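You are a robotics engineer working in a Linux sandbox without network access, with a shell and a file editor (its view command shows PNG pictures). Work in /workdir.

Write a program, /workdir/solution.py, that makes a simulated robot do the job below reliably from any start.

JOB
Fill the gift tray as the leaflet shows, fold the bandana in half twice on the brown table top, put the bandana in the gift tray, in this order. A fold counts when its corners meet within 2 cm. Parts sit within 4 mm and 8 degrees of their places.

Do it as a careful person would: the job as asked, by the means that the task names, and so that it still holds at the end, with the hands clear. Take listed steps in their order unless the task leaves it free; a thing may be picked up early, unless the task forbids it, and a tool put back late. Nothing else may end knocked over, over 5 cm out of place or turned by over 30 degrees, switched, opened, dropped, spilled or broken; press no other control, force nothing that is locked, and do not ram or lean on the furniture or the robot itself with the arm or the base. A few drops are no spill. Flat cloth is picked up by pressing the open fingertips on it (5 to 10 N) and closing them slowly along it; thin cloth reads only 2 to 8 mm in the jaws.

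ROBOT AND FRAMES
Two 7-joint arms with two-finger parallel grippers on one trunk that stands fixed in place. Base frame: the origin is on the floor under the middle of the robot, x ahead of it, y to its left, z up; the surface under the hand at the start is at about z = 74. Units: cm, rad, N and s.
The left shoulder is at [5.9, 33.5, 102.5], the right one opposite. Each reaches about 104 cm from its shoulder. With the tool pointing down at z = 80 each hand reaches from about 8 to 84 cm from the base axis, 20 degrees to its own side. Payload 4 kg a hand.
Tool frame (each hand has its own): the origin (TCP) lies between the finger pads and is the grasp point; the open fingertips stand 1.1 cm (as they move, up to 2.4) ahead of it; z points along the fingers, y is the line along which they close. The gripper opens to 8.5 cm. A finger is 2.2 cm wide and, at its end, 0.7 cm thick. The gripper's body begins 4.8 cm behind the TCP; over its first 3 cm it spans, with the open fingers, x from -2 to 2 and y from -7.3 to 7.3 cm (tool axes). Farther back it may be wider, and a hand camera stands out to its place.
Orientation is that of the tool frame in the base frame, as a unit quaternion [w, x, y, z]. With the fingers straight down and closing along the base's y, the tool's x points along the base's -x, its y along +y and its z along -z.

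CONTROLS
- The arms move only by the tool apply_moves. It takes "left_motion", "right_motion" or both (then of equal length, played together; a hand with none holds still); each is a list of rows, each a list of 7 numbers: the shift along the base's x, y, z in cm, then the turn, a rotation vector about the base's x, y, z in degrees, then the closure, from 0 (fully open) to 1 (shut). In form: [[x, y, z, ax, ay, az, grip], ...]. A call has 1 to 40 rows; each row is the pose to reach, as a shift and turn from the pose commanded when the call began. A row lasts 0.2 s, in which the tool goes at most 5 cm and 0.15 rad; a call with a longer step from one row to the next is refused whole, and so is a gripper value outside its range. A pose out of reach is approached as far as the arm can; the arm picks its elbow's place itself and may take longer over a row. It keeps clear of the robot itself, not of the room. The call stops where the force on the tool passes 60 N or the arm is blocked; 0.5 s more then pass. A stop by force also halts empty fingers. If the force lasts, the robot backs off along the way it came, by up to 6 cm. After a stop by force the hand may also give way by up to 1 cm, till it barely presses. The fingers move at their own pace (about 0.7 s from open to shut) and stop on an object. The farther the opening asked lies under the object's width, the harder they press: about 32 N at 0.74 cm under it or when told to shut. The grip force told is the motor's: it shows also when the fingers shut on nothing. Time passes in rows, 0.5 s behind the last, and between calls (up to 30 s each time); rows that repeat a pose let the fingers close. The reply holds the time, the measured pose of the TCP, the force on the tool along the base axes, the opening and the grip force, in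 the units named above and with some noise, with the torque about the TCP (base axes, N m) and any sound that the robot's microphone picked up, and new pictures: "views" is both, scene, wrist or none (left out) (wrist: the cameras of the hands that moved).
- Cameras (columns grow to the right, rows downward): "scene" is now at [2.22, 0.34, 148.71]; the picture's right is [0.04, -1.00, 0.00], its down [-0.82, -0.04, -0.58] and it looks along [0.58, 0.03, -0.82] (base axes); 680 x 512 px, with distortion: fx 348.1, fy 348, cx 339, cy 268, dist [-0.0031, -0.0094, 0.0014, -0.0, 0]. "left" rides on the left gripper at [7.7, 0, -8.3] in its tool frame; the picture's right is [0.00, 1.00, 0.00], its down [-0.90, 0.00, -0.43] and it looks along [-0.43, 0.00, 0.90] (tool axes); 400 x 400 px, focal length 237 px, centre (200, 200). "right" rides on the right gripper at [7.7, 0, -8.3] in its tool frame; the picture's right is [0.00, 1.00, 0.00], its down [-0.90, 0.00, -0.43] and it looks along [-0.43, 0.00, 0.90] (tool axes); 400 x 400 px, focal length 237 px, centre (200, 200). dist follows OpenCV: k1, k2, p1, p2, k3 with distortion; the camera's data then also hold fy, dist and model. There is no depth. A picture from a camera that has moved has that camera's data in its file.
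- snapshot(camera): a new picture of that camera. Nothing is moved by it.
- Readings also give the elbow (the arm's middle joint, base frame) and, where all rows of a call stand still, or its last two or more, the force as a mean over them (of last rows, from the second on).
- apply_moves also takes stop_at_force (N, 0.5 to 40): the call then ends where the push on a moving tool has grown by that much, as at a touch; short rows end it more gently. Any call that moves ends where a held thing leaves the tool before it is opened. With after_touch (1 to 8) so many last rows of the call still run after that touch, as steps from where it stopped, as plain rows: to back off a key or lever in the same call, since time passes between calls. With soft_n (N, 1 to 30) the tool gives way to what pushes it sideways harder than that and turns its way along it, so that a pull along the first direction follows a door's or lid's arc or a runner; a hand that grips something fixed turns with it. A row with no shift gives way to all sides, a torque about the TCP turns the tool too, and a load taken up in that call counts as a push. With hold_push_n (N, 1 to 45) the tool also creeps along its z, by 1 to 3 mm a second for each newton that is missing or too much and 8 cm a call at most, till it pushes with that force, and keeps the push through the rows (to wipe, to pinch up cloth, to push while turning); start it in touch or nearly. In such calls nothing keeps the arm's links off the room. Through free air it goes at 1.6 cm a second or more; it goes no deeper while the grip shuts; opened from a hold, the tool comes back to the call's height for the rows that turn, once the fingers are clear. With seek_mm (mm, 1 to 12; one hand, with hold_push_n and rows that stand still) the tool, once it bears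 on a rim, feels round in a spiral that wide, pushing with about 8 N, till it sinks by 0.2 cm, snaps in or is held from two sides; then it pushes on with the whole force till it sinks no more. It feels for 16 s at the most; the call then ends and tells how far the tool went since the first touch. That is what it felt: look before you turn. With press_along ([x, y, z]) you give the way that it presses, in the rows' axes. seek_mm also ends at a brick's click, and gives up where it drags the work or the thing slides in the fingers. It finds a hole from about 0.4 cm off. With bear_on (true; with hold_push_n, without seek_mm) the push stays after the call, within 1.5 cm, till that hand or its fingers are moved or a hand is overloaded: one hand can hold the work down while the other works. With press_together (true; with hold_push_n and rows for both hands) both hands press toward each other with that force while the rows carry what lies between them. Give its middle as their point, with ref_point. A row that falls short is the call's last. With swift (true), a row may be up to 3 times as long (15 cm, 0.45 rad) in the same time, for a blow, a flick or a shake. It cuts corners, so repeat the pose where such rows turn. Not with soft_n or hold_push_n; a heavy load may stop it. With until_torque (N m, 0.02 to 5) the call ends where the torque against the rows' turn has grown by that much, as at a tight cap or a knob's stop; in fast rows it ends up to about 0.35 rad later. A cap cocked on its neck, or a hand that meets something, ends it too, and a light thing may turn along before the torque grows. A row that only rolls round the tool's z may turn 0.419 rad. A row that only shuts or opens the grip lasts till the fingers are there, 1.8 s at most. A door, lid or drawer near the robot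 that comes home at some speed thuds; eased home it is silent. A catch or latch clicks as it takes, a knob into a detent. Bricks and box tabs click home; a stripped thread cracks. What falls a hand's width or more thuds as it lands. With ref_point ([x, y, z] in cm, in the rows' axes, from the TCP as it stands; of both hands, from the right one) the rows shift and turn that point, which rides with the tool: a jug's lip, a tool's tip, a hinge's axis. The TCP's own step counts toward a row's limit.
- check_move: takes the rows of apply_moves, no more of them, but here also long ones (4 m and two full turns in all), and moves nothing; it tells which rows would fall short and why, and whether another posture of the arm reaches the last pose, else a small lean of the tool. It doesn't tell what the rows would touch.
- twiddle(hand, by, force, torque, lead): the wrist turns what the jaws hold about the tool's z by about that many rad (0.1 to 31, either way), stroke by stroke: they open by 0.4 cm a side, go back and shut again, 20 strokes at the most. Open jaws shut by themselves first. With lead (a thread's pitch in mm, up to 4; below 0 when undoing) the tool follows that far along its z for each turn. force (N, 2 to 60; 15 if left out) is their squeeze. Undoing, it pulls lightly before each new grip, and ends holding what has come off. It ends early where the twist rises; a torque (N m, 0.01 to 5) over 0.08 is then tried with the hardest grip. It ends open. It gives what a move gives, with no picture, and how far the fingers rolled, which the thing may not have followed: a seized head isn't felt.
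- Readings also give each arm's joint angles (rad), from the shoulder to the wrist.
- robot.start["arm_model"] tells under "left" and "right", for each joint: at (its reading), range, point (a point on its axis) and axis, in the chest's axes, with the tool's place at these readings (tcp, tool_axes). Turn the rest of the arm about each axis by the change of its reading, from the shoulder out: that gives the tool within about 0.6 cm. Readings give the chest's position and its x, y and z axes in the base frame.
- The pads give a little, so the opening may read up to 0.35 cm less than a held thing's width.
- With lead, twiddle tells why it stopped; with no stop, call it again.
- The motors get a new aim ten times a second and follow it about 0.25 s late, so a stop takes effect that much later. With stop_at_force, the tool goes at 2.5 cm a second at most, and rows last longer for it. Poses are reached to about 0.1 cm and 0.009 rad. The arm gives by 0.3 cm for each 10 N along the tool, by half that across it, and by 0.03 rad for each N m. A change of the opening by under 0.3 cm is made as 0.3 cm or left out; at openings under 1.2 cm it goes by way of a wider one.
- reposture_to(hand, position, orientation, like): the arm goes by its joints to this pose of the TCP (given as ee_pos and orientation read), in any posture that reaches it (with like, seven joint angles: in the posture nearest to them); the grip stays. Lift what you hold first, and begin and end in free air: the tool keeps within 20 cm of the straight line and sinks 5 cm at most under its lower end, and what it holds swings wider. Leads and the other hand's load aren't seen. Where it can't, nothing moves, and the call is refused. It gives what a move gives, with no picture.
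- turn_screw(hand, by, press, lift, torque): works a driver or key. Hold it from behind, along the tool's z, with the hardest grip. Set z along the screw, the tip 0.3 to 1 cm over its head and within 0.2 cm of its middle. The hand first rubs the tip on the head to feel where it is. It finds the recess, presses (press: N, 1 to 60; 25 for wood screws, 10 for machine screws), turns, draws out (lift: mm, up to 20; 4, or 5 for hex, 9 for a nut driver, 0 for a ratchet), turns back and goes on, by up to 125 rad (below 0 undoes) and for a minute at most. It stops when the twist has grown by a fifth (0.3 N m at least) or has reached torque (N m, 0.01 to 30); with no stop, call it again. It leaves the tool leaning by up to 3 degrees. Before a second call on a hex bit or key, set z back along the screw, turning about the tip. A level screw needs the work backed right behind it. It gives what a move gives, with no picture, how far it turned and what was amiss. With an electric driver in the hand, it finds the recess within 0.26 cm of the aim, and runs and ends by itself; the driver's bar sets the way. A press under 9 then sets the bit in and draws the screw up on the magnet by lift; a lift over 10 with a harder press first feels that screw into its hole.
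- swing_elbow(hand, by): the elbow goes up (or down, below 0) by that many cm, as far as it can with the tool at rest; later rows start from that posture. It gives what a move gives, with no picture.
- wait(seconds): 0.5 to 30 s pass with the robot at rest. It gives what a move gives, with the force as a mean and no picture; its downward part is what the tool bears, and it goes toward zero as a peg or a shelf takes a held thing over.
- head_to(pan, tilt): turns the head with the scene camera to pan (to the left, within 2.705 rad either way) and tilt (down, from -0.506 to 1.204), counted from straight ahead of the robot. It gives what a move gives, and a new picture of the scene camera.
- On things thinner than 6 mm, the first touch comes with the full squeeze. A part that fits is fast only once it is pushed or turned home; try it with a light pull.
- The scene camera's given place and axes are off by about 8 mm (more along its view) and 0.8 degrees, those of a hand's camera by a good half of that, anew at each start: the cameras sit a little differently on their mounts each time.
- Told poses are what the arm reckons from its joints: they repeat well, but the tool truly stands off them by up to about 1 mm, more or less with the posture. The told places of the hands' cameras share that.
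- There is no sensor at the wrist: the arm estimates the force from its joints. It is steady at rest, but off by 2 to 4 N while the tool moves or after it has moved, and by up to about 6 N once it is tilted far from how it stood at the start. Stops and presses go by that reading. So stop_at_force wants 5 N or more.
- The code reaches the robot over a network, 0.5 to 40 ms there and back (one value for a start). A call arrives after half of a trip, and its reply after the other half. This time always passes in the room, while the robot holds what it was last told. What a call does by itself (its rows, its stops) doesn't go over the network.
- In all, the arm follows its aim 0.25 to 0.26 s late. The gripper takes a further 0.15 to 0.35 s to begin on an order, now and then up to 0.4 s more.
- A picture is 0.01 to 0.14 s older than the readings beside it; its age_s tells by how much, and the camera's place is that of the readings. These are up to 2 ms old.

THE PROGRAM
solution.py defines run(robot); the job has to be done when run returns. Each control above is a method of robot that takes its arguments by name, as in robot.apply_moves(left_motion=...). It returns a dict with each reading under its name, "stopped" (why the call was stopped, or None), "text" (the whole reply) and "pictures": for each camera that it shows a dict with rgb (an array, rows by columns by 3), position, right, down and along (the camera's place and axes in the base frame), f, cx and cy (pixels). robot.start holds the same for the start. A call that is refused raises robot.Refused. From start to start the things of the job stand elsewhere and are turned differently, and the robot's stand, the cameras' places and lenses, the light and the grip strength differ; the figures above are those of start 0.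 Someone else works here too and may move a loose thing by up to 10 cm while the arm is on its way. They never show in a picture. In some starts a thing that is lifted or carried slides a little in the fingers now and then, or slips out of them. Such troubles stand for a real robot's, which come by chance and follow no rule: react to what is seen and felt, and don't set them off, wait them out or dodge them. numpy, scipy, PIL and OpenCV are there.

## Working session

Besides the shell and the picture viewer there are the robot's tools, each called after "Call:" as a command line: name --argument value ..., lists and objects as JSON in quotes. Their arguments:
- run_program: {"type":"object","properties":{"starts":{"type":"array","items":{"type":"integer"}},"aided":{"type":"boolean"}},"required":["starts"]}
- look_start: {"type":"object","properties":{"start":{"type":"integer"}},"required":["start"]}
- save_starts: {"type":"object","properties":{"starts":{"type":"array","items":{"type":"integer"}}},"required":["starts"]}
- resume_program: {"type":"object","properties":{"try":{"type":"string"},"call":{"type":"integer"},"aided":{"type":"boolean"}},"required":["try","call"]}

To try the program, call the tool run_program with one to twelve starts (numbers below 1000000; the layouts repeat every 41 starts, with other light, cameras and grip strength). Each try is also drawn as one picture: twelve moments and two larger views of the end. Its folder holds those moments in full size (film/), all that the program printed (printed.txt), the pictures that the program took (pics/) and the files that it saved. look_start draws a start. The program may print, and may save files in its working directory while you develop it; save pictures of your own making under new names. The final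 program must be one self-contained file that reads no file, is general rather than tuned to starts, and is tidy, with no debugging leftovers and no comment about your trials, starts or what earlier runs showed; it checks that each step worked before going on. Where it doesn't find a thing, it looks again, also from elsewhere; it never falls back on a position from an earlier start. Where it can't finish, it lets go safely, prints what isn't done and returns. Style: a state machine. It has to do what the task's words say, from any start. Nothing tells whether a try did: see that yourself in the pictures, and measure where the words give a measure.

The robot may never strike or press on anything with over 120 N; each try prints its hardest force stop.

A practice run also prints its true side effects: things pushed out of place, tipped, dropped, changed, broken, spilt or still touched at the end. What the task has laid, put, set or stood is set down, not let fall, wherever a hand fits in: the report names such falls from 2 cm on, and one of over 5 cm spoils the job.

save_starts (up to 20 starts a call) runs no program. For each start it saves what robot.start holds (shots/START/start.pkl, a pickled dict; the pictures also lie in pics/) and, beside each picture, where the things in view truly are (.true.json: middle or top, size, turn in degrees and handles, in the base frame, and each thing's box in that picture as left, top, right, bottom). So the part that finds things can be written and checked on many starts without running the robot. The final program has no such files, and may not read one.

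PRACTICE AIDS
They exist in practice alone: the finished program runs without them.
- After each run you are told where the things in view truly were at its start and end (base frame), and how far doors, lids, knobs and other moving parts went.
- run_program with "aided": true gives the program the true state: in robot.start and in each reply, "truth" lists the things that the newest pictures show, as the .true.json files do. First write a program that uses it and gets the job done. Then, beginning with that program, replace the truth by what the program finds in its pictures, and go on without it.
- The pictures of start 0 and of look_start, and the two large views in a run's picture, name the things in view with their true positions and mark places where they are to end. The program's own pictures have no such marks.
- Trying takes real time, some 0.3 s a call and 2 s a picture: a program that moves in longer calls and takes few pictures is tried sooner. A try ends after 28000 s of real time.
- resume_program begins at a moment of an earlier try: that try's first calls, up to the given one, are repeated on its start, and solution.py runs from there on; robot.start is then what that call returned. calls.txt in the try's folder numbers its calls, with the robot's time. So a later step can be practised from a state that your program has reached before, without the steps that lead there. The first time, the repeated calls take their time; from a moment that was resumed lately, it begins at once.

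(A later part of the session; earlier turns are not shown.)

```bash
cd /workdir; cat src/d_motion.py; cat dev/wrap.py
```

```text
# ---------------------------------------------------------------- moving

HANDS, WIDE_OPEN = ('left', 'right'), 8.5
FINGERS_DOWN = np.diag([-1., 1., -1.])
WRIST_TO_TCP, ARM_SPAN = 30.95, (28., 71.5)        # the span from shoulder to wrist in which the arm works well
RESTING_JOINTS = [-.4, .35, .9, 1.7, -.3, 1.2, .3]


class Trouble(Exception):
    """A step that did not work."""


class Stance:
    """A tool pose as its TCP, its yaw (counted on past a full turn) and the lean of the fingers, with the opening."""

    def __init__(self, p, yaw, lean=(0, 0), opening=WIDE_OPEN):
        self.p, self.yaw, self.lean, self.opening = vec(*p), float(yaw), vec(*lean[:2]), opening

    @classmethod
    def of(cls, tool, near_yaw, opening):
        fingers = tool.R[:, 2]
        lean = level(fingers) * angle_between(fingers, -UP)
        upright = turn(np.cross(lean, UP)).T @ tool.R @ FINGERS_DOWN
        return cls(tool.p, nearest_turn(heading(upright[:, 0]), near_yaw), lean, opening)

    @classmethod
    def by_tips(cls, tips, yaw, lean, opening):
        stance = cls(tips, yaw, lean, opening)
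        return stance.but(by=-stance.tool.R[:, 2] * tip_reach(opening))

    @property
    def tool(self):
        return Frame(self.p, turn((self.lean[1], -self.lean[0], 0)) @ turn((0, 0, self.yaw)) @ FINGERS_DOWN)

    def but(self, by=(0, 0, 0), z=None, opening=None):
        p = self.p + by
        return Stance(p if z is None else at_height(p, z), self.yaw, self.lean, self.opening if opening is None else opening)

    def mix(self, other, t):
        return Stance(self.p + (other.p - self.p) * t, self.yaw + (other.yaw - self.yaw) * t,
                      self.lean + (other.lean - self.lean) * t, self.opening + (other.opening - self.opening) * t)

    def steps_to(self, other, step):
        turning = np.hypot(other.yaw - self.yaw, 1.3 * norm(other.lean - self.lean))
        return max(1, int(np.ceil(max(norm(other.p - self.p) / step, turning / min(8, 3 + 4 * step)) - 1e-6)))


class Arm:
    """The kinematics of one arm, to try a way in thought before going it."""

    def __init__(self, start, hand):
        model, chest = start['arm_model'][hand], Frame(start['chest position'], np.array(start['chest axes']).T)
        self.zero, self.range = vec(*model['at']), np.array(model['range'])
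        self.pivots, self.axes = chest(model['point']), [unit(chest.R @ axis) for axis in model['axis']]
        self.tool = chest @ Frame(model['tcp'], Rotation.from_matrix(np.array(model['tool_axes']).T).as_matrix())
        self.shoulder = vec(5.9, 33.5 if hand == 'left' else -33.5, 102.5)

    def bearing(self, p):
        return heading(p - self.shoulder)

    def span(self, tool):
        return norm(tool.p - WRIST_TO_TCP * tool.R[:, 2] - self.shoulder)

    def stance(self, tool, opening):
        """The stance of this tool pose that keeps the last joint nearest to its middle."""
        return Stance.of(tool, self.bearing(tool.p) + 180, opening)

    def braced(self, stance, push):
        """The stance to ask for so that the arm, which gives up and outward, takes this one under a downward push."""
        outward = level(stance.p - self.shoulder) * push
        return Stance(stance.p - .024 * outward - .075 * push * UP, stance.yaw, stance.lean - .05 * outward[:2], stance.opening)

    def forward(self, q):
        R, shift, pivots, axes = np.eye(3), np.zeros(3), [], []
        for pivot, axis, angle in zip(self.pivots, self.axes, q - self.zero):
            pivots.append(R @ pivot + shift)
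            axes.append(R @ axis)
            R = R @ cv2.Rodrigues(axis * angle)[0]
            shift = pivots[-1] - R @ pivot
        p = R @ self.tool.p + shift
        return p, R @ self.tool.R, np.vstack([np.cross(axes, p - np.array(pivots)).T, 30 * np.array(axes).T])

    def follow(self, q, stances):
        """The joint angles at the end of a way through these stances; None where the arm can't go it."""
        q = vec(*q)
        slack = np.minimum(np.minimum(q - self.range[:, 0], self.range[:, 1] - q) - .03, .08)
        for a, b in zip(stances, stances[1:]):
            n = int(np.ceil(a.steps_to(b, 5) / 2))
            for goal in (a.mix(b, (k + 1) / n).tool for k in range(n)):
                for _ in range(10):
                    p, R, J = self.forward(q)
                    miss = np.r_[goal.p - p, 30 * cv2.Rodrigues(goal.R @ R.T)[0].ravel()]
                    if norm(miss) < .15:
                        break
                    q += J.T @ np.linalg.solve(J @ J.T + .5 * np.eye(6), miss * min(1, 6 / norm(miss)))
                else:
                    return None
                if (q < self.range[:, 0] + slack).any() or (q > self.range[:, 1] - slack).any():
                    return None
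        return q


class Body:
    """The robot: its arms, its cameras and its latest readings."""

    def __init__(self, robot):
        self.robot, self.reading = robot, robot.start
        self.arms = {hand: Arm(robot.start, hand) for hand in HANDS}
        self.cameras = {name: Camera() for name in HANDS + ('scene',)}
        self.asked = {hand: WIDE_OPEN for hand in HANDS}

    def joints(self, hand):
        return self.reading[hand + '_joint angles']

    def width(self, hand):
        return self.reading[hand + '_gripper_width']

    def holds(self, hand):
        return self.reading[hand + '_grasp_force'] > 3 and self.width(hand) > .12

    def tool(self, hand):
        w, x, y, z = self.reading[hand + '_orientation']
        return Frame(self.reading[hand + '_ee_pos'], Rotation.from_quat([x, y, z, w]).as_matrix())

    def stance(self, hand):
        tool, roll = self.tool(hand), np.degrees(self.joints(hand)[6]) * (1 if hand == 'right' else -1)
        return Stance.of(tool, self.arms[hand].bearing(tool.p) + 180 + roll, self.asked[hand])

    def can_go(self, hand, way):
        return self.arms[hand].follow(self.joints(hand), [self.stance(hand)] + way) is not None

    def view(self, name):
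        self.reading = {**self.reading, **self.robot.snapshot(camera=name)}
        picture, camera = self.reading['pictures'][name], self.cameras[name]
        if name in HANDS:
            return View(picture, camera, self.tool(name), self.width(name))
        return View(picture, camera, limbs=np.vstack([self.limbs(hand) for hand in HANDS]))

    def limbs(self, hand):
        """Points along an arm, from the trunk to the hand."""
        shoulder, tool = self.arms[hand].shoulder, self.tool(hand)
        joints = [shoulder * (0, .3, 1), shoulder, self.reading[hand + '_elbow'], tool((0, 0, -WRIST_TO_TCP)), tool((0, 0, -5))]
        return np.vstack([np.linspace(a, b, 12) for a, b in zip(joints, joints[1:])])

    def go(self, ways, step=4.5, rest=0, **options):
        """Takes each hand through its list of stances, all in step. Tells why the move was stopped, or None."""
        rows, last = {hand: [] for hand in ways}, {hand: self.stance(hand) for hand in ways}
        for goals in zip(*ways.values()):
            n = max(last[hand].steps_to(goal, step) for hand, goal in zip(ways, goals))
            for hand, goal in zip(ways, goals):
                rows[hand] += [last[hand].mix(goal, (k + 1) / n) for k in range(n)]
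                last[hand] = goal
        rows = {hand: rows[hand] + [last[hand]] * rest for hand in ways}
        while any(rows.values()):
            now = {hand: self.stance(hand) for hand in ways}
            n = min(sum(1 for _ in itertools.takewhile(lambda s: abs(s.yaw - now[hand].yaw) < 160, rows[hand][:40])) for hand in ways)
            stopped = self.send({hand: rows[hand][:n] for hand in ways}, options)
            if stopped:
                return stopped
            if not options and any(norm(self.tool(hand).p - rows[hand][n - 1].p) > 1.5 for hand in ways):
                return 'the arm fell short'
            rows = {hand: rows[hand][n:] for hand in ways}
        return None

    def motions(self, rows):
        tools = {hand: self.tool(hand) for hand in rows}
        return {hand + '_motion': [[*(s.p - tool.p).tolist(), *turn_of(s.tool.R @ tool.R.T).tolist(),
                                    float(np.clip(1 - s.opening / WIDE_OPEN, 0, 1))] for s in rows[hand]] for hand, tool in tools.items()}

    def send(self, rows, options):
        self.reading = self.robot.apply_moves(**self.motions(rows), **options)
        self.asked.update({hand: stances[-1].opening for hand, stances in rows.items()})
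        return self.reading['stopped']

    def can_go_together(self, ways):
        """Asks the robot whether the arms can go these ways in step without meeting."""
        text = self.robot.check_move(**self.motions(ways))['text']
        print('  check', text[:200])  #D
        return 'every row is in reach' in text

    def move(self, hand, *way, **settings):
        """A move through free air, which has to arrive."""
        stopped = self.go({hand: way}, **settings)
        if stopped:
            raise Trouble(f'the {hand} hand was stopped: {stopped}')

    def reposture(self, hand, stance):
        """Takes an arm by its joints to a stance at its side, which also undoes any winding up of its joints."""
        x, y, z, w = Rotation.from_matrix(stance.tool.R).as_quat().tolist()
        self.reading = self.robot.reposture_to(hand=hand, position=stance.p.tolist(), orientation=[w, x, y, z], like=RESTING_JOINTS)

    def grip(self, hand, opening):
        return self.go({hand: [self.stance(hand).but(opening=opening)]})


# ---- development only
import pickle, time, traceback, sys
np.set_printoptions(precision=2, suppress=True, linewidth=200)
NM={'gift tray':'tray','divider bar':'divider','velvet insert':'insert','hand cream pot':'pot','gold scarf ring':'gold ring','silver scarf ring':'silver ring','leaflet':'leaflet','bandana':'bandana',**{c+' miniature':c for c in POCKET_X}}
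class Logged:
    def __init__(s, robot):
        s.r=robot; s.log=[]; s.truth={}; s.start=robot.start; s.Refused=robot.Refused; s.n=0; s.f=open('calls.log','w'); s.keep('start',{},robot.start); s.t0=time.time()
    def keep(s,name,kw,rep):
        for t in rep.get('truth',[]):
            if 'top' not in t: s.truth[NM.get(t['name'],t['name'])]=t
        r=dict(rep); r['pictures']={k:{**p,'rgb':cv2.imencode('.png',np.asarray(p['rgb']))[1]} for k,p in rep.get('pictures',{}).items()}
        s.log.append((name,kw,r))
    def __getattr__(s,name):
        def call(**kw):
            rep=getattr(s.r,name)(**kw); s.keep(name,kw,rep); s.n+=1
            line=f"{s.n} {name[:5]} t{rep.get('time_s',0):.1f} r{time.time()-s.t0:.0f} "+' '.join(f'{k}={v}' for k,v in kw.items() if 'motion' not in k)
            for h in HANDS:
                if h+'_motion' in kw and h+'_ee_pos' in rep: line+=f" {h[0]}[{len(kw[h+'_motion'])}] {np.array(rep[h+'_ee_pos'])} F{rep[h+'_force']} w{rep[h+'_gripper_width']} g{rep[h+'_grasp_force']} q{np.round(rep[h+'_joint angles'],1)[[2,5,6]]}"
            if name=='reposture_to': line=line[:30]+str(np.array(rep[kw['hand']+'_joint angles']))
            s.f.write(line+' '+str(rep.get('stopped') or '')[:90]+'\n'); s.f.flush()
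            return rep
        return call
class Tee:
    def __init__(s,f): s.f=f; s.o=sys.stdout
    def write(s,t): s.f.write(t)
    def flush(s): s.f.flush()
def compare(scene,truth):
    for t,p in scene.placed.items():
        if t.name in truth and t.name!='leaflet':
            u=truth[t.name]; per=360/len(t.spins)
            print('  err',t.name,(p.p[:2]-u['centre'][:2]),round((heading(p.R[:,0])-u['yaw']+per/2)%per-per/2,1) if per>20 else '')
def audit():
    T=LOG.truth
    try:
        fr=lambda n: frame(*T[n]['centre'],T[n]['yaw']); out=[]
        for n in PARTS:
            s=SEATS[n]; H={'divider':1.8,'insert':3.3,'pot':1.6,'gold ring':.7,'silver ring':.7}.get(n,2.5)
            host=frame(*T[s.host]['centre'][:2],TABLE+(.4 if s.host=='insert' else 0),T[s.host]['yaw']); e=(host@s.pose).inv(T[n]['centre'])-H*UP
            if norm(e)>.15 or n=='insert': out.append(n+' '+' '.join('%.2f'%x for x in e))
        c=np.array(T['bandana']['own_corners']); b=frame(*T['tray']['centre'][:2],TABLE,T['tray']['yaw']).inv(T['bandana']['centre'])
        print('! END',*out,'| cloth %.1f'%norm(c[:,None]-c[None],axis=2).max(),'at',fm(b[:2]-(0,BED_Y)),'top',T['bandana']['top_z'],'real %d'%(time.time()-LOG.t0))
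    except KeyError: pass
_run=globals().get('run')
def run(robot):
    global LOG
    LOG=Logged(robot); out=sys.stdout; sys.stdout=Tee(LOG.f); end='ok'
    try: (globals().get('exp') or _run)(LOG)
    except Exception: end=traceback.format_exc().strip().split('\n')[-1][-200:]; traceback.print_exc(file=sys.stdout)
    finally:
        audit()
        sys.stdout=out; pickle.dump(LOG.log,open('log.pkl','wb')); LOG.f.close()
        print(end[:100]); print('\n'.join(l for l in open('calls.log').read().split('\n') if l.startswith('!'))[-1500:])
P={}
STATES={}
def keep_state(job,name):
    sc,F=job.scene,job.folder
    if F is None: return
    STATES[LOG.n]=dict(name=name,placed={t.name:(p.p,p.R) for t,p in sc.placed.items()},hosts={t.name:h.name for t,h in sc.hosts.items()},cams={n:(c.mount,c.calibrated,c.brown) for n,c in job.body.cameras.items()},
        scene={k:getattr(sc,k) for k in ('table','cloth_outline','cloth_middle','table_spots','home') if hasattr(sc,k)},folder=(F.place,F.leading,F.folds),job=(job.drawn,job.stowed),asked=dict(job.body.asked),truth=dict(LOG.truth)) if LOG.n not in STATES else STATES[LOG.n]
    pickle.dump(STATES,open('states.pkl','wb'))
def fm(v): return ' '.join('%.1f'%x for x in v)
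def probe(tag,crease=0):
    """truth of the bandana's corners: along the heading from them to the cloth's middle"""
    if 'truth' not in LOG.start and 'bandana' not in LOG.truth: return
    LOG.snapshot(camera='scene' if tag=='hang' else 'right'); t=LOG.truth['bandana']; c=np.array(t['own_corners']); d=norm(c[:,None]-c[None],axis=2)
    order=np.argsort(c[:,2]); w=[[r for _,_,r in LOG.log if 'left_gripper_width' in r][-1][h+'_gripper_width'] for h in HANDS]
    if d.max()>20:
        pairs=sorted([(d[i,j],i,j) for i in range(4) for j in range(i)])[:2]
        print('!',tag,'pairs',*['%.1f(%s)'%(x,fm(c[i]-c[j])) for x,i,j in pairs],'top',t['top_z'],*[x for x in w if x<2])
    else: q=(c-c.mean(0))@frame(yaw=crease+180).R; print('!',tag,'%.1f'%d.max(),'al',fm(q[:,0]),'sd',fm(q[:,1]),*(['z',fm(q[:,2])] if np.ptp(q[:,2])>.6 else []),'top',t['top_z'],*[x for x in w if x<2])
def moved(crease=None):
    global BEFORE
    if 'truth' not in LOG.start and 'bandana' not in LOG.truth: return
    LOG.snapshot(camera='right'); c=np.array(LOG.truth['bandana']['own_corners'])
    if crease is None: BEFORE=c; return
    r=[r for _,_,r in LOG.log if 'left_gripper_width' in r][-1]; w,x,y,z=r['right_orientation']; R=Rotation.from_quat([x,y,z,w]).as_matrix(); d=towards(crease.take[3])
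    a,b=(BEFORE-crease.take[:3])@d,(c-crease.take[:3])@d
    print('! pinch at',fm(a),'in',fm(np.abs(a)-np.abs(b)),'tilt %.2f'%np.degrees(R[:,2]@d),'w',*[r[h+'_gripper_width'] for h in crease.hands])
```

```bash
cd /workdir; cat src/e_scene.py
```

```text
# ---------------------------------------------------------------- knowing where things are

CRUISE = 89.                                        # the TCP's height on its way over the table
PARTS = ('divider', 'insert', 'yellow', 'green', 'blue', 'pink', 'pot', 'gold ring', 'silver ring')


def hand_points(opening):
    """Points on the fingers, and on the rest of the hand with its camera, in the tool frame."""
    fingers = []
    for back in (0, .6, 1.3, 2, 2.8, 3.6, 4.4, 5.2, 6, 7):
        thick, half = np.interp(back, (0, 3.6, 4.6, 6), (.75, 1.45, 2.6, 3.1)), np.interp(back, (3.2, 4.2), (1.1, 1.9))
        fingers += [(x * half, side * (opening / 2 + y * thick), tip_reach(opening) - back)
                    for x in (-1, 0, 1) for y in (0, .5, 1) for side in (-1, 1)]
    palm = list(itertools.product((-2, 0, 2), (-2, 0, 2), (-4.8,))) + list(itertools.product((-4, 0, 4), (-6.5, -3, 0, 3, 6.5), (-8,)))
    camera = list(itertools.product((5.8, 7.7, 9.7), (-1.8, 0, 1.8), (-7.5, -11)))
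    wrist = [(7.5 * x, 5 * y, z) for x, y, _ in map(towards, range(0, 360, 30)) for z in (-13, -18, -24)]
    return np.array(fingers), np.array(palm + camera + wrist, float)


def in_reach_of_view(spots):
    return (np.abs(spots[:, 0] - 70) < 45) & (np.abs(spots[:, 1] + 8) < 78)


class Scene:
    """Where the things are, and the looks and ways by which the hands find them."""

    def __init__(self, body):
        self.body, self.things = body, make_things()
        self.placed, self.hosts = {}, {}            # each thing's pose, and for a seated part what it sits in
        self.last_seen = {}
        self.tray, self.insert, self.leaflet = (self.things[name] for name in ('tray', 'insert', 'leaflet'))

    def others(self, *things):
        return {thing: pose for thing, pose in self.placed.items() if thing not in things}

    def put(self, thing, pose):
        """Notes a thing's new pose; what sits in it goes along."""
        if thing in self.placed:
            change = pose @ self.placed[thing].inv
            for rider in [rider for rider, host in self.hosts.items() if host is thing]:
                self.put(rider, change @ self.placed[rider])
        self.placed[thing] = pose

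    def riders(self, thing):
        direct = [rider for rider, host in self.hosts.items() if host is thing]
        return direct + [further for rider in direct for further in self.riders(rider)]

    def clearance(self, points, *ignored):
        """The least distance from the points to any thing but the ignored ones, up to 3 cm."""
        least, middle = 3., points.mean(0)
        extent = norm((points - middle)[:, :2], axis=1).max()
        for thing, pose in self.others(*ignored).items():
            if thing is self.leaflet or norm((pose.p - middle)[:2]) < extent + thing.radius + 5:
                least = min(least, thing.distance(points, pose).min())
        return least

    def floor(self, spots):
        """The height of what a thing would rest on at these places: the tray's floor or the table."""
        if self.tray not in self.placed:
            return TABLE
        local = self.placed[self.tray].inv(np.c_[spots[:, :2], np.zeros(len(spots))])
        return TABLE + TRAY_WALL * (np.abs(local[:, :2]) < np.divide(TRAY_SIZE, 2)).all(1)

    def on_table(self, points):
        """Whether the points lie over the stretch of table that the things first took up."""
        return ((points[:, :2] > self.table[0]) & (points[:, :2] < self.table[1])).all()

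    def on_bare_table(self, points):
        return self.on_table(points) and all(cv2.pointPolygonTest(self.cloth_outline, p, True) < -3 for p in points[:, :2].astype(float).tolist())

    # ---- ways

    def off_the_leaflet(self, stance):
        """The stance, drawn back from the leaflet far enough for the hand to turn there."""
        if self.leaflet not in self.placed:
            return stance
        pose = self.placed[self.leaflet]
        offset, back = stance.p - pose.p, level(pose.R[:, 2])
        near = offset @ back + 13 - .45 * (stance.p[2] - 8 - TABLE)
        return stance.but(by=-back * near) if near > 0 and abs(offset @ pose.R[:, 0]) < 36 else stance

    def way(self, start, goal, cruise=CRUISE):
        """Up, across and down from one stance to another."""
        low, high = (stance.but(z=max(stance.p[2], cruise)) for stance in (start, goal))
        way = [low, self.off_the_leaflet(low), self.off_the_leaflet(high).but(opening=goal.opening), high, goal]
        return [b for a, b in zip([start] + way, way) if norm(a.p - b.p) + abs(a.yaw - b.yaw) > .05] or [goal]

    def travel(self, hand, goal, cruise=CRUISE, rest=1):
        self.body.move(hand, *self.way(self.body.stance(hand), goal, cruise), rest=rest)

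    def park(self, *hands):
        """Takes hands out to their sides, clear of the things and of the head's view."""
        for hand in hands:
            now, p = self.body.stance(hand), vec(26, 68 if hand == 'left' else -68, 100)
            clear = self.off_the_leaflet(now.but(z=94)).but(z=max(now.p[2], 94))
            if norm(clear.p - now.p) > 2:
                self.body.go({hand: self.way(now, clear)})
            self.body.reposture(hand, Stance(p, self.body.arms[hand].bearing(p) + 180))

    def look(self, point, height, yaw=None, hand='right'):
        """A picture from over a point, with the wrist turned as near to yaw (from the arm's bearing) as it can be."""
        arm, now = self.body.arms[hand], self.body.stance(hand)
        bearing, outward = arm.bearing(point), level(point - arm.shoulder)
        yaw = np.clip(now.yaw - bearing, 50, 310) if yaw is None else yaw
        for lean, spin in sorted(itertools.product((0, 10, 20, 30, 40, 50, -15), (0, 30, -30, 70, -70, 120, -120)),
                                 key=lambda choice: 2.5 * abs(choice[0]) + abs(choice[1])):
            stance = Stance(point, bearing + yaw + spin, outward * lean, now.opening)
            stance = stance.but(by=-stance.tool.R[:, 2] * height)
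            if (ARM_SPAN[0] < arm.span(stance.tool) < ARM_SPAN[1]
                    and self.clearance(stance.tool(np.vstack(hand_points(now.opening)))) > 2
                    and self.body.can_go(hand, self.way(now, stance))):
                self.travel(hand, stance)
                return self.body.view(hand)
        raise Trouble('there is no place to look from')

    # ---- finding

    def settle(self, views, thing, pose):
        """A resting thing's pose refined on the edges in the pictures, how many of them agree, and their share."""
        def refined(start):
            placed = {**self.placed, thing: start}
            placed.update({rider: start @ self.placed[thing].inv @ self.placed[rider] for rider in self.riders(thing)})
            agreeing, share = fit(views, placed, {thing: (start, ON_THE_TABLE)})[thing]
            return placed[thing], agreeing, share

        best = refined(pose)
        for _ in range(2):
            if not .3 < best[2] < .9:
                break
            shifts = [best[0].R @ towards(angle) * thing.grain / 2 for angle in range(0, 360, 90)]
            other = max((refined(best[0].shifted(at_height(shift, 0))) for shift in shifts), key=lambda result: result[1])
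            if other[1] < 1.1 * best[1]:
                break
            best = other
        return best

    def find(self, thing, views, near=None, within=14., lying=False):
        """Searches the pictures for a thing, and keeps its pose if it shows well enough."""
        finder, refuted = Finder(thing, views, self.others(thing, *self.riders(thing), *[self.tray] * lying)), []

        def allowed(spots):
            chosen = in_reach_of_view(spots) if near is None else norm((spots - near)[:, :2], axis=1) < within
            return np.all([chosen] + [norm((spots - spot)[:, :2], axis=1) > thing.radius for spot in refuted], 0)

        for _ in range(3):
            found = finder.search(allowed, self.floor if thing is not self.tray else lambda spots: TABLE, thing.rests if lying else None)
            if found is None:
                break
            _, coloured, pose = found
            flips = sorted([pose, pose @ frame(yaw=180)], key=lambda flip: -flip.R[:, 0] @ self.placed.get(thing, pose).R[:, 0])
            flips = flips if thing is self.insert else flips[:1]
            pose, agreeing, share = max((self.settle(views, thing, p) for p in flips), key=lambda result: result[1])
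            print('  found', thing.name, round(found[0]), round(found[1], 2), agreeing, round(share, 2), pose.p, round(heading(pose.R[:, 0]), 1))  #D
            if coloured > .35 and share > (.78 if views[0].camera.calibrated and thing is not self.tray else .5) and agreeing >= 12:
                self.put(thing, pose)
                return True
            refuted.append(pose.p)
        return False

    def confirm(self, thing, view, strict=False):
        """Whether the picture shows a thing about where it is thought to be; if so, its pose is refined."""
        pose, agreeing, share = self.settle([view], thing, self.placed[thing])
        print('  confirm', thing.name, agreeing, round(share, 2), pose.p - self.placed[thing].p)  #D
        if strict or norm(pose.p - self.placed[thing].p) > .6:
            if agreeing < 40 or share < .8:
                return False
        elif agreeing < 15 or share < (.55 if thing is self.tray else .68):
            return False
        self.put(thing, pose)
        return True

    def update(self, view, wanted=None):
        """Checks the wanted part and the loose ones in plain view; one that has been moved is sought, or else forgotten."""
        for thing in [self.things[name] for name in PARTS]:
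            if thing in self.placed and thing not in self.hosts:
                points = self.placed[thing](thing.points)
                plain = norm(points.mean(0) - view.eye.p) < 32 and view.sees(points, self.others(thing)).mean() > .7
                if (plain or thing is wanted) and not self.confirm(thing, view):
                    if not self.find(thing, [view], self.placed[thing].p):
                        print('! lost', thing.name)  #D
                        self.forget(thing, self.placed[thing].p)

    def locate(self, thing):
        """Looks for a part from place after place: first where it was, then all over the table."""
        near, edge = self.last_seen.get(thing), self.table[0, 0]
        places = [(vec(edge + 10 + 20 * row, 15 - 24 * k, TABLE), 26, 100 + 160 * ((row + k) % 2)) for row in (0, 1) for k in range(4)]
        places.sort(key=lambda place: norm(place[0] - (self.home if near is None else near)))
        views = []
        for point, height, yaw in ([] if near is None else [(near, 17, None), (near, 24, 130)]) + places:
            views.append(self.look(at_height(point, TABLE), height, yaw))
            if self.find(thing, views[-2:], lying=near is not None):
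                return
        raise Trouble(f'the {thing.name} is nowhere to be seen')

    def track_tray(self):
        """Makes sure of the tray's place, and seeks it if it has been moved. Gives the picture that showed it."""
        for height, yaw in ((24, None), (30, 120), (30, 240)):
            view = self.look(self.placed[self.tray].p, height, yaw)
            if self.confirm(self.tray, view) or self.find(self.tray, [view], self.placed[self.tray].p):
                return view
        raise Trouble('the tray is not to be seen')

    def forget(self, thing, near):
        """Notes that a part is not where it should be, and about where to seek it."""
        self.placed.pop(thing, None)
        self.hosts.pop(thing, None)
        self.last_seen[thing] = near

    def overview(self):
        """Finds the large things from the head, with both hands out of the way."""
        self.park(*HANDS)
        large = [self.things[name] for name in ('insert', 'divider', 'tray')]
        for pan, tilt in ((-.1, .95), (-.45, .85), (.25, 1.05)):
            self.body.robot.head_to(pan=pan, tilt=tilt)
            view = self.body.view('scene')
            if all([thing in self.placed or self.find(thing, [view]) for thing in large]):
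                leaflet = find_leaflet(view, self.placed)
                if leaflet:
                    self.placed[self.leaflet] = leaflet
                    return view
        raise Trouble('not found: ' + ', '.join(thing.name for thing in large + [self.leaflet] if thing not in self.placed))

    def calibrate(self, views, things):
        """Finds the error of a camera's mount from its pictures of large things."""
        camera, matches = views[0].camera, []
        rough = dict(self.placed)
        for view, thing in itertools.product(views, things):
            kept = self.placed[thing]
            if view.sees(kept(thing.points), {}).mean() > .75 and self.find(thing, [view], kept.p, 4):
                if angle_between(self.placed[thing].R[:, 0], rough[thing].R[:, 0]) < 8:
                    matches.append(Match(view, thing, self.placed, 1))
                else:
                    self.placed[thing] = kept
        priors = {thing: (self.placed[thing], ON_THE_TABLE) for thing in things}
        for sigma in (40, 10, 3):
            solve(matches, self.placed, priors, sigma, camera)
        camera.calibrated = True
        for thing in things:
            fit(views, self.placed, priors, camera, (3, 2))
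            self.placed[thing] = self.settle(views, thing, self.placed[thing])[0]
        return fit(views, self.placed, priors, camera, (3, 2, 1.4, 1, 1))

    def survey(self, attempt):
        """Finds all things to a fraction of a millimetre, and the error of the right hand's camera with them."""
        self.placed, self.body.cameras['right'] = {}, Camera()
        overview = self.overview()
        middle, tray = self.placed[self.insert].p, self.placed[self.tray].p
        self.home = middle
        looks = (tray, 27, 170), (middle + (-3, -3, 0), 28, 80), (middle, 14, 110), (middle, 14, 250), (middle + (-3, 8, 0), 28, 280)
        views = [self.look(point, height, yaw + 25 * attempt * (-1) ** attempt) for point, height, yaw in looks]
        views[0].take_colours_from(self.placed[self.tray])
        result = self.calibrate(views, [self.insert, self.tray, self.things['divider']])
        print('mount', views[0].camera.mount, [(t.name, r) for t, r in result.items()])  #D
        if min(share for _, share in result.values()) < .55:
            raise Trouble('the pictures do not agree with one another')
        ribs = rib_signs(views, self.placed, self.tray)
        print('ribs', ribs)  #D
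        if ribs < 1:
            self.placed[self.tray] = self.placed[self.tray].turned((0, 0, 180))
        for name in ('green', 'blue', 'pink', 'yellow', 'pot', 'gold ring', 'silver ring'):
            self.find(self.things[name], views)
        known = [thing for thing in self.placed if thing is not self.leaflet]
        fit(views, self.placed, {thing: (self.placed[thing], ON_THE_TABLE) for thing in known}, views[0].camera, (2, 1.4, 1))
        print('mount', views[0].camera.mount)  #D
        self.map_table(overview)

    def map_table(self, overview):
        _, labels, blobs, _ = cv2.connectedComponentsWithStats(overview.cloth().astype(np.uint8))
        rows, columns = np.nonzero(labels == 1 + blobs[1:, cv2.CC_STAT_AREA].argmax())
        cloth = overview.ground(np.c_[columns, rows], TABLE)
        taken = np.vstack([cloth] + [pose(thing.points) for thing, pose in self.placed.items()])
        self.cloth_middle, self.cloth_outline = cloth.mean(0), cv2.convexHull(cloth[:, :2].astype(np.float32))
        self.table = np.array([taken.min(0), taken.max(0)])[:, :2]
        grid = np.array(list(itertools.product(range(25, 90, 3), range(-80, 30, 3), [TABLE])))
        self.table_spots = np.array([spot for spot in grid if self.on_bare_table(spot[None])])
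```

```bash
cd /workdir; cat src/f_parts.py
```

```text
# ---------------------------------------------------------------- handling the parts

PAD_DEPTH = .9                                      # a part is held this far behind the fingertips
EASY_REACH = 68.                                    # from the shoulder, with the fingers straight down
SLACK, RELEASE = 1.6, 1.1                           # how much wider than a part the fingers open to take and to leave it


class Seat:
    """Where a part belongs: its host, its pose there, how deep it goes in and how far above the floor it is let go."""

    def __init__(self, host, pose, depth, early=0.):
        self.host, self.pose, self.depth, self.early = host, pose, depth, early


SEATS = {
    'divider': Seat('tray', frame(0, SLOT_Y, TRAY_WALL), TRAY_HEIGHT - TRAY_WALL),
    'insert': Seat('tray', frame(0, INSERT_Y, TRAY_WALL), TRAY_HEIGHT - TRAY_WALL, early=1.1),   # no finger fits beside it
    **{name: Seat('insert', frame(x, 0, INSERT_TOP - POCKET_DEPTH), POCKET_DEPTH) for name, x in POCKET_X.items()},
    'pot': Seat('insert', frame(WELL_X, 0, INSERT_TOP - WELL_DEPTH), WELL_DEPTH),
    'gold ring': Seat('insert', frame(PEG_X, 0, INSERT_TOP), PEG_TOP - INSERT_TOP),
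    'silver ring': Seat('insert', frame(PEG_X, 0, INSERT_TOP + RING_HEIGHT), PEG_TOP - INSERT_TOP - RING_HEIGHT)}



def lead_in(name, attempt):
    """The poses by which a part passes the rim of its seat, from where its foot is level with that rim."""
    if name == 'divider':
        # One end, then the other, sweeps across its slot as it sinks; the first end is kept against its wall.
        end, poses = vec(-10.45, 0, 0), []
        for t in np.linspace(0, 1, 37):
            poses.append(Frame((.2, .22 * np.sin(6 * np.pi * t), .25 - .7 * t), turn((0, -3, 0))))
        for t in np.linspace(0, 1, 37):
            poses.append(Frame((-.2 - .2 * t, 0, -.45 - .1 * t), turn((0, 2.2 * (t - 1), .7 * np.sin(6 * np.pi * t)))))
        return [Frame(end) @ pose @ Frame(-end) for pose in poses]
    if name == 'insert':
        # Its outer edge dips in first and is laid against the wall, which leaves the other one clear of the ribs.
        edge = vec(0, 2.8, 0)
        return [Frame(edge + (0, y, z), turn((roll, 0, 0))) @ Frame(-edge)
                for y, z, roll in ((-.15, 1, -6), (-.15, -.3, -6), (.35, -.35, -6), (.45, -.8, 0))]
    aside = towards(135 * attempt) * min(.04 * attempt, .16)
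    return [Frame(aside + z * UP) for z in (.4, -.5)]


# Where a part may be gripped: the point between the pads, the line they close along, the width, and a cost.
ALONG, ACROSS = vec(1, 0, 0), vec(0, 1, 0)
GRIPS = {
    'divider': [((x, 0, z), ACROSS, 1.2, cost + z - 1.9) for x, cost in ((-2.2, 0), (-4.5, 1), (2.5, 2.5), (5, 3.5)) for z in (1.9, 2.6)],
    'insert': [((x, 0, z), side * ACROSS, 5.6, abs(x) / 3 + 3.65 - z) for x in (0, 2, -2, 4, -4) for z in (3.65, 2.5) for side in (1, -1)],
    **dict.fromkeys(POCKET_X, [((0, 0, 2.85), ACROSS, 1.6, 0), ((0, 0, 3.15), ACROSS, 1.6, .5),
                               ((0, 0, 2), ACROSS, 1.6, 1), ((0, 0, 2.4), ALONG, 2.4, 1.5)]),
    'pot': [((0, 0, 2.75), ACROSS, 3.2, 0), ((0, 0, 3.05), ACROSS, 3.2, .7), ((0, 0, 1.9), ACROSS, 3.2, 1)],
    **dict.fromkeys(('gold ring', 'silver ring'), [((0, 0, 1.15), ACROSS, 2.6, 0), ((0, 0, 1.45), ACROSS, 2.6, .8),
                                                   ((0, 0, 1.7), ACROSS, 2.6, 2)])}


AS_TAKEN, SLID = ((.2, .06, .04), (.4, .5, .5)), ((.04, .06, .5), (.4, 2, .5))   # how a part may sit in the fingers


class Plan:
    """How a part is taken and where it goes: the tool in the part's frame at either end, and the spin of the part."""

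    def __init__(self, thing, width, hold, taking, spin, goal):
        self.thing, self.width, self.hold, self.taking, self.spin, self.goal = thing, width, hold, taking, spin, goal
        self.final = False                          # whether the goal is the part's seat
        self.squeeze = 0 if thing.name == 'divider' else width - .35    # the others are held gently: the insert would crush
        self.opening = min(width + SLACK + angle_between(hold.R[:, 1], taking.R[:, 1]) / 25, WIDE_OPEN)


class Planner:
    """Chooses how the right hand grips a thing so that it can both take it and leave it."""

    def __init__(self, body, scene):
        self.body, self.scene, self.arm = body, scene, body.arms['right']

    def strain(self, tool):
        """How awkward a tool pose is for the arm."""
        lean, span = angle_between(tool.R[:, 2], -UP), max(self.arm.span(tool), self.arm.span(tool.shifted(7 * UP)))
        if lean > 52 or span > ARM_SPAN[1] or self.arm.span(tool) < ARM_SPAN[0]:
            return np.inf
        twist = (heading(-tool.R[:, 0]) - self.arm.bearing(tool.p)) % 360 - 180
        return (lean / 18) ** 2 + (twist / 140) ** 4 + max(span - 68, 0) / 3

    def room(self, thing, pose, tool, openings):
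        """How far the hand stays from the table and from other things as it goes in and out."""
        fingers, rest = (np.vstack(group) for group in zip(*map(hand_points, openings)))
        points = tool(np.vstack([fingers, rest]))
        swept = np.vstack([points, points + 2 * UP, points + 4.5 * UP, points - 2.5 * tool.R[:, 2], points - 5 * tool.R[:, 2]])
        return min(self.scene.clearance(swept, thing), thing.distance(tool(rest), pose).min()), points[:, 2].min() - TABLE

    def crowding(self, *grasp):
        beside, below = self.room(*grasp)
        return .25 / beside if min(beside, below) > .12 else np.inf

    def holds(self, thing):
        """The ways to hold a thing: cost, the tool in the thing's frame, and the width between the pads."""
        upright = self.scene.placed[thing].R[2, 2] > .8
        for (point, closing, width, cost), back in itertools.product(GRIPS[thing.name], (0,) if upright else (0, .5, 1)):
            for angle in (0, 10, -10, 20, -20, 30, -30, 45, -45, 60, -60, 90, -90, 120, -120, 135, -135, 180):
                fingers = turn(closing * angle) @ -UP
                axes = np.c_[np.cross(closing, fingers), closing, fingers]
                yield cost + back, Frame(point + fingers * (PAD_DEPTH - back - tip_reach(width)), axes), width
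        if thing.name == 'insert':
            # At the end of the arm's reach the fingers lean across it: one lies on its upper edge, the other's tip on its side.
            for x, side, skew in itertools.product((0, 3, -3), (1, -1), (10, -10, 18, -18)):
                axes = turn((skew, 0, 0)) @ frame(yaw=90 - 90 * side).R @ FINGERS_DOWN
                down = PAD_DEPTH + 5.6 * np.sin(np.radians(abs(skew)))
                tips = vec(x, -2.8 * np.sign(skew), INSERT_TOP - down)
                width = 5.6 * np.cos(np.radians(skew)) + down * np.sin(np.radians(abs(skew)))
                yield 2 + abs(x) / 3, Frame(tips + axes @ (0, side * np.sign(skew) * width / 2, -tip_reach(width)), axes), width

    def takings(self, thing, hold, width):
        """The tool poses that lead to a hold, with their costs: the narrow divider squares itself to leaning fingers."""
        pivot = Frame((0, 0, tip_reach(width) - PAD_DEPTH))
        return [(hold @ pivot.turned((skew, 0, 0)) @ pivot.inv, 2 * bool(skew) + abs(skew) / 8)
                for skew in ((0, 12, -12, 22, -22, 32, -32) if thing.name == 'divider' else (0,))]

    def devise(self, thing, goals):
        """The easiest plan that takes a part to one of the goals (pose, cost); None if there is none."""
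        pose, queue, order = self.scene.placed[thing], [], itertools.count()
        for cost, hold, width in self.holds(thing):
            picks = sorted(((c + self.strain(pose @ frame(yaw=spin) @ taking), spin, taking) for spin in thing.spins
                            for taking, c in self.takings(thing, hold, width)), key=lambda entry: entry[0])
            if picks[0][0] < np.inf:
                places = sorted(((c + 1.5 * self.strain(goal @ hold), goal) for goal, c in goals), key=lambda entry: entry[0])
                heapq.heappush(queue, (cost + picks[0][0] + places[0][0], next(order), (cost, hold, width, picks, places)))
        tried = 0
        while queue and queue[0][0] < np.inf and tried < 60:
            total, _, entry = heapq.heappop(queue)
            if isinstance(entry, Plan):
                tried += 1
                if self.body.can_go('right', self.way_of(entry)):
                    print('  plan', thing.name, round(total, 1), entry.hold.p, 'lean', *[s.lean for s in self.stances(entry)], 'yaw', *[round(s.yaw) for s in self.stances(entry)])  #D
                    return entry
                continue
            cost, hold, width, picks, places = entry
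            places = [(c + self.crowding(thing, goal, goal @ hold, (width, width + RELEASE)), goal) for c, goal in places[:16] if c < np.inf]
            for c, spin, taking in picks[:16] if min(c for c, _ in places) < np.inf else []:
                plans = [(d, Plan(thing, width, hold, taking, spin, goal)) for d, goal in places if c + d < np.inf]
                if plans:
                    c += self.crowding(thing, pose, pose @ frame(yaw=spin) @ taking, (width, plans[0][1].opening))
                for d, plan in plans:
                    take, leave = self.stances(plan)
                    heapq.heappush(queue, (cost + c + d + abs(take.yaw - leave.yaw) / 400, next(order), plan))
        return None

    def stances(self, plan):
        taken = self.scene.placed[plan.thing] @ frame(yaw=plan.spin)
        return self.arm.stance(taken @ plan.taking, plan.opening), self.arm.stance(plan.goal @ plan.hold, plan.squeeze)

    def way_of(self, plan):
        take, leave = self.stances(plan)
        before = take.but(by=-7 * take.tool.R[:, 2])
        return self.scene.way(self.body.stance('right'), before) + [take] + self.scene.way(take, leave)

    def seat_goals(self, thing):
        seat = SEATS[thing.name]
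        pose = (self.scene.placed[self.scene.things[seat.host]] @ seat.pose).shifted(seat.early * UP)
        return [(pose @ frame(yaw=spin), 0) for spin in thing.spins]

    def free_goals(self, thing, rest=Frame()):
        """Free places in easy reach, on the table or in the tray, where a part may stand to be gripped anew."""
        scene, goals = self.scene, []
        spots = np.vstack([scene.table_spots, scene.placed[scene.tray]((0, BED_Y, 0))])
        for spot, z in zip(spots, scene.floor(spots)):
            cost = (norm((spot - self.arm.shoulder)[:2]) - 52) ** 2 / 80
            for yaw in range(0, 360, 30) if cost < 3 and scene.clearance(at_height(spot, TABLE + 2)[None], thing) > 2.9 else ():
                pose = frame(spot[0], spot[1], z, yaw) @ rest
                points = pose(thing.points[::3])
                room = scene.clearance(at_level(points, TABLE + 2.5), thing)
                if room > 1.5 and scene.on_bare_table(points):
                    goals.append((pose, cost + 6 / room))
        return sorted(goals, key=lambda goal: goal[1])[:72]


class Handler(Planner):
    """Picks and places rigid things with the right hand."""

    def __init__(self, body, scene):
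        super().__init__(body, scene)
        self.plan = self.grip = None                # grip: the held part in the tool frame

    def take(self, plan):
        """Looks at the part once more from close by, and grips it. False if it has to be planned anew."""
        body, scene, thing = self.body, self.scene, plan.thing
        take, expected = self.stances(plan)[0], scene.placed[thing]
        scene.travel('right', take.but(by=-7 * take.tool.R[:, 2]))
        scene.update(body.view('right'), thing)
        pose = scene.placed.get(thing)
        if pose is None or norm(pose.p - expected.p) > .7 or norm(turn_of(pose.R @ expected.R.T)) > 8:
            return False
        pose = pose @ frame(yaw=plan.spin)
        take = Stance.of(pose @ plan.taking, take.yaw, take.opening)
        body.move('right', take.but(by=-4 * take.tool.R[:, 2]))
        body.go({'right': [take]}, step=.5, rest=1, stop_at_force=7)
        tool = body.tool('right')
        if norm(tool.p - take.p) < .45:
            body.grip('right', plan.squeeze)
        print('  take', tool.p - take.p, 'width', body.width('right'), body.reading['right_grasp_force'])  #D
        if not body.holds('right') or abs(body.width('right') - plan.width + .1) > .35:
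            self.let_go(plan.opening, -take.tool.R[:, 2])
            return False
        squared = tool @ plan.taking.inv @ plan.hold
        self.plan, self.grip = plan, Frame(squared.inv(pose.p) * (1, 0, 1) + plan.hold.inv.p * ACROSS, plan.hold.R.T)
        return True

    def lift(self):
        del self.scene.placed[self.plan.thing]
        self.body.move('right', self.body.stance('right').but(by=1.5 * UP), step=.75)

    def let_go(self, opening, away=UP):
        self.body.grip('right', opening)
        self.grip, stance = None, self.body.stance('right')
        self.body.move('right', stance.but(by=2.5 * away), stance.but(by=7 * away), step=2, rest=1)

    def inspect(self, view):
        """Measures how the part sits in the fingers: as it was, or slid down or swung about the pads since."""
        thing, tool, pose = self.plan.thing, view.tool, view.tool @ self.grip
        if not self.body.holds('right'):
            raise Trouble(f'the {thing.name} has slipped from the fingers')
        axes = np.c_[np.cross(tool.R[:, 1], UP), tool.R[:, 1], UP]
        levelled = thing.name == 'divider'          # its swing hardly shows, and is taken out by touch

        def fitted(start, play):
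            placed = {**self.scene.placed, thing: start}
            shifts, turns = play[0], np.multiply(play[1], (1, .05 if levelled else 1, 1))
            return (*fit([view], placed, {thing: (start, freedom(shifts, turns, axes))})[thing], placed[thing])

        best = fitted(pose, AS_TAKEN)
        if not levelled and (best[1] < .7 or norm(best[2].p - pose.p) > .2):
            pads = tool @ Frame((0, 0, tip_reach(self.plan.width) - PAD_DEPTH))
            starts = [((pads @ Frame(R=turn((0, swing, 0))) @ pads.inv @ pose).shifted(-drop * UP), abs(swing) + 10 * drop)
                      for swing in (0, 7, -7, 16, -16, 28, -28) for drop in (0, .45, .9)]
            fits = [(fitted(start, SLID), change) for start, change in starts]
            slid = max(fits, key=lambda entry: entry[0][0] * (1 - entry[1] / 150))[0]
            print('  slid?', best[:2], slid[:2])  #D
            best = slid if slid[0] > .9 * best[0] else best
        grip = self.grip  #D
        if best[1] > .55:
            self.grip = tool.inv @ best[2]
        print('  held', best[0], round(best[1], 2), self.grip.p - grip.p, turn_of(self.grip.R @ grip.R.T))  #D

    def measure(self, host):
        """Fits the held part and its host in the same picture, so that the camera's errors drop out."""
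        scene, view = self.scene, self.body.view('right')
        self.inspect(view)
        placed = {**scene.placed, self.plan.thing: view.tool @ self.grip}
        agreeing, share = fit([view], placed, {host: (placed[host], freedom((.3, .3, .05), (.1, .1, 2)))})[host]
        print('  host', agreeing, round(share, 2), placed[host].p - scene.placed[host].p, turn_of(placed[host].R @ scene.placed[host].R.T))  #D
        if agreeing >= 20 and share > .65:
            scene.put(host, placed[host])
        return share > .5

    def stance_for(self, pose):
        """The stance that has the held part at this pose."""
        return Stance.of(pose @ self.grip.inv, self.arm.stance(self.plan.goal @ self.plan.hold, 0).yaw, self.plan.squeeze)

    def touch_down(self, pose, force=6):
        """Lowers the held part on a pose until it bears. Tells how far above that pose it then is."""
        goal = self.stance_for(pose)
        self.body.go({'right': [goal.but(by=-.5 * UP)]}, step=.25, stop_at_force=force)
        return self.body.tool('right').p[2] - goal.p[2]

    def felt(self, short):
        """Takes note that the held part hangs lower than was thought."""
        self.grip = self.grip.shifted(self.body.tool('right').R.T @ (-short * UP))

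    def can_leave(self, goal):
        tool, width = goal @ self.grip.inv, self.plan.width
        return self.strain(tool) < np.inf and min(self.room(self.plan.thing, goal, tool, (width, width + RELEASE))) > -.12

    def set_down(self):
        """Stands the held part on a free place."""
        scene, plan, thing = self.scene, self.plan, self.plan.thing
        self.body.move('right', self.body.stance('right').but(z=CRUISE), rest=1)
        self.inspect(self.body.view('right'))
        goals = sorted(self.free_goals(thing), key=lambda goal: goal[1] + self.strain(goal[0] @ self.grip.inv))
        for plan.goal in sorted([plan.goal] * (not plan.final) + [goal for goal, _ in goals], key=lambda goal: not self.can_leave(goal)):
            above = self.stance_for(plan.goal.shifted(2.5 * UP))
            if self.body.can_go('right', scene.way(self.body.stance('right'), above)):
                scene.travel('right', above)
                short = self.touch_down(plan.goal)
                print('! set down', thing.name, plan.goal.p, round(short, 2))  #D
                scene.placed[thing] = plan.goal
                return self.let_go(min(plan.width + SLACK, WIDE_OPEN))
        raise Trouble(f'there is no place to set the {thing.name} down')

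    def level_divider(self, spin):
        """Presses the divider on the tray's end wall, which swings it level in the fingers and tells how low it hangs."""
        wall = self.scene.placed[self.scene.tray] @ frame(0, (TRAY_SIZE[1] - TRAY_WALL) / 2, TRAY_HEIGHT) @ spin
        self.grip = Frame(self.grip.p, self.plan.hold.R.T)
        self.scene.travel('right', self.stance_for(wall.shifted(4 * UP)))
        short = self.touch_down(wall.shifted(-.8 * UP), 18) - .8
        print('  level', round(short, 2), self.body.reading['right_force'])  #D
        self.felt(min(short + .3, .5))

    def steering(self, thing):
        """How a small part is moved aside as it sinks: against the arm's give, and so that it takes the insert to its place."""
        tray, off = self.scene.placed[self.scene.tray], self.misfit(self.scene.insert)[0][0]
        return -tray.R[:, 0] * np.clip(off, -.25, .25) * ('ring' not in thing.name) - .1 * level(self.body.tool('right').p - self.arm.shoulder)

    def seat(self):
        """Carries the held part to its seat and sets it in. False if it is still held, and needs another grip."""
        body, scene, plan = self.body, self.scene, self.plan
        thing, seat = plan.thing, SEATS[plan.thing.name]
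        host = scene.things[seat.host]
        spin, small = Frame(R=(scene.placed[host] @ seat.pose).R.T @ plan.goal.R), host is scene.insert

        def from_rim(pose):
            return (scene.placed[host] @ seat.pose).shifted(seat.depth * UP) @ spin @ pose

        for attempt in range(7 if small else 3):
            if thing.name == 'divider':
                if not attempt:
                    scene.travel('right', self.stance_for(from_rim(frame(z=10))))
                    self.measure(host)
                self.level_divider(spin)
            if not (attempt and small):
                scene.travel('right', self.stance_for(from_rim(frame(z=4 if small else 10))))
                if not self.measure(host):
                    raise Trouble(f'the {host.name} is not where it was')
            body.move('right', self.stance_for(from_rim(frame(z=1.5 if small else 2.5))), step=2, rest=1)
            if small:
                self.measure(host)
            if not self.can_leave(from_rim(frame(z=seat.early - seat.depth))):
                print('! cannot leave', thing.name)  #D
                return False
            way = [self.stance_for(from_rim(pose)) for pose in lead_in(thing.name, attempt)]
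            aside = (way[-1].p - self.stance_for(from_rim(Frame())).p) * (1, 1, 0)
            steer = self.steering(thing) if small else 0
            bottom = from_rim(frame(z=seat.early - seat.depth)).shifted(aside + steer)
            if body.go({'right': way[:1]}, step=.4, rest=1, stop_at_force=6) or \
                    body.go({'right': way[1:]}, step=.15, stop_at_force=6 if small else 14):
                short = body.tool('right').p[2] - self.stance_for(bottom).p[2]
            else:
                short = self.touch_down(bottom.shifted(.5 * bool(seat.early) * UP)) + .5 * bool(seat.early)
                if .3 < short < .8:
                    short = self.touch_down(bottom.shifted(.5 * UP), 9) + .5
            print('  seat', thing.name, round(short, 2), body.reading['right_force'])  #D
            if short < .7:
                scene.put(host, scene.placed[host].shifted(steer + .1 * level(bottom.p - self.arm.shoulder) if small else .7 * aside))
                scene.placed[thing], scene.hosts[thing] = scene.placed[host] @ seat.pose @ spin, host
                self.let_go(plan.width + RELEASE)
                return True
            print('! rim', thing.name, attempt, round(short, 2))  #D
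            if small and short > seat.depth - .1:
                self.felt(short - seat.depth + .05)
            body.move('right', self.stance_for(from_rim(frame(z=1.5 if small else 4))), step=1)
        return False

    def misfit(self, thing):
        """How far a part is off its seat, in the seat's axes, and by how many degrees it is turned or tipped from it."""
        seat = SEATS[thing.name]
        miss = (self.scene.placed[self.scene.things[seat.host]] @ seat.pose).inv @ self.scene.placed[thing]
        return miss.p, min(norm(turn_of(miss.R @ frame(yaw=spin).R)) for spin in thing.spins) * (len(thing.spins) < 3)

    def sits(self, thing, views):
        """Whether one of the pictures shows a part in its seat."""
        scene, expected = self.scene, self.scene.placed[thing]
        for view in views:
            if scene.hosts[thing] is scene.insert:
                scene.confirm(scene.tray, view, strict=True)
            scene.confirm(scene.hosts[thing], view)
            if scene.confirm(thing, view):
                shift, angle = self.misfit(thing)
                print('  sits', thing.name, shift, round(angle, 1))  #D
                if abs(shift[1]) < .3 and (angle < 1.5 if thing.name == 'divider' else angle < 8 and abs(shift[0]) < .6):
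                    return True
                scene.put(thing, expected)
        return False

    def looks_at(self, thing):
        """Pictures of a part that has just been left: from where the hand is, which won't do for the divider, and from the sides."""
        stance = self.body.stance('right')
        yaw = stance.yaw - self.arm.bearing(stance.p)
        if thing.name != 'divider':
            yield self.body.view('right')
        for spin in sorted((90, -90), key=lambda spin: abs(yaw + spin - 180)):
            yield self.scene.look(self.scene.placed[thing].p, 17, (yaw + spin) % 360)

    def centre_insert(self):
        """Slides the insert to its place, by a part that sits in it."""
        scene = self.scene
        for thing in [scene.things[name] for name in ('pot', *POCKET_X)]:
            plan = self.devise(thing, [(scene.placed[thing] @ frame(yaw=spin), 0) for spin in thing.spins])
            if plan and self.take(plan):
                shift = -1.2 * self.misfit(scene.insert)[0][0] * scene.placed[scene.tray].R[:, 0]
                self.body.move('right', self.body.stance('right').but(by=shift), step=.1, rest=1)
                scene.put(scene.insert, scene.placed[scene.insert].shifted(shift))
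                return self.let_go(plan.width + RELEASE)

    # ---- the tray

    def tray_shift(self):
        """The shortest free shift of the tray that brings all its places into easy reach; None if they are."""
        scene, pose = self.scene, self.scene.placed[self.scene.tray]
        places = pose([(POCKET_X['yellow'], INSERT_Y, 0), (PEG_X, INSERT_Y, 0)])
        outline = pose(scene.tray.edges[:, :3])

        def excess(shift):
            return norm((places + shift - self.arm.shoulder)[:, :2], axis=1).max() - EASY_REACH

        shifts = [length * towards(angle) for length in range(1, 17) for angle in range(100, 261, 10)]
        for shift in sorted(shifts, key=lambda s: norm(s) + 4 * max(excess(s), 0)) if excess(0) > 1.5 else ():
            room = [scene.clearance(outline + t * shift, scene.tray, *scene.riders(scene.tray)) for t in np.linspace(0, 1, 5)]
            if min(room) > min(2.5, room[0] - .1):
                return shift
        return None

    def slide_tray(self, shift):
        """Takes the tray by a wall and slides it over the table."""
        body, scene, pose = self.body, self.scene, self.scene.placed[self.scene.tray]
        half, options = (np.array(TRAY_SIZE) - TRAY_WALL) / 2, []
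        grips = [((side * half[0], y), 90) for side in (-1, 1) for y in (-10, -5, 0)]
        grips += [((x, side * half[1]), 0) for side in (-1, 1) for x in (-6, 0, 6)]
        for (point, yaw), flip in itertools.product(grips, (0, 180)):
            tool = pose @ Frame((*point, 1.3 + tip_reach(0)), frame(yaw=yaw + flip).R @ FINGERS_DOWN)
            lever = abs(np.cross(tool.p - pose.p, unit(shift))[2])
            cost = self.strain(tool) + self.strain(tool.shifted(shift)) + self.crowding(scene.tray, pose, tool, (2.4,)) + lever / 4
            options.append((cost, self.arm.stance(tool, 2.4)))
        for cost, stance in sorted(options, key=lambda option: option[0]):
            before = stance.but(by=7 * UP)
            if cost < np.inf and body.can_go('right', scene.way(body.stance('right'), before) + [stance, stance.but(by=shift)]):
                scene.travel('right', before)
                if not scene.confirm(scene.tray, body.view('right')):
                    raise Trouble('the tray is not where it was')
                body.move('right', stance.but(by=3 * UP))
                if not body.go({'right': [stance]}, step=.5, stop_at_force=7):
                    body.grip('right', 0)
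                    body.go({'right': [stance.but(by=shift, opening=0)]}, step=.8, rest=1)
                    scene.put(scene.tray, scene.placed[scene.tray].shifted((body.tool('right').p - stance.p) * (1, 1, 0)))
                self.let_go(2.4)
                return
        raise Trouble('the tray cannot be gripped')
```

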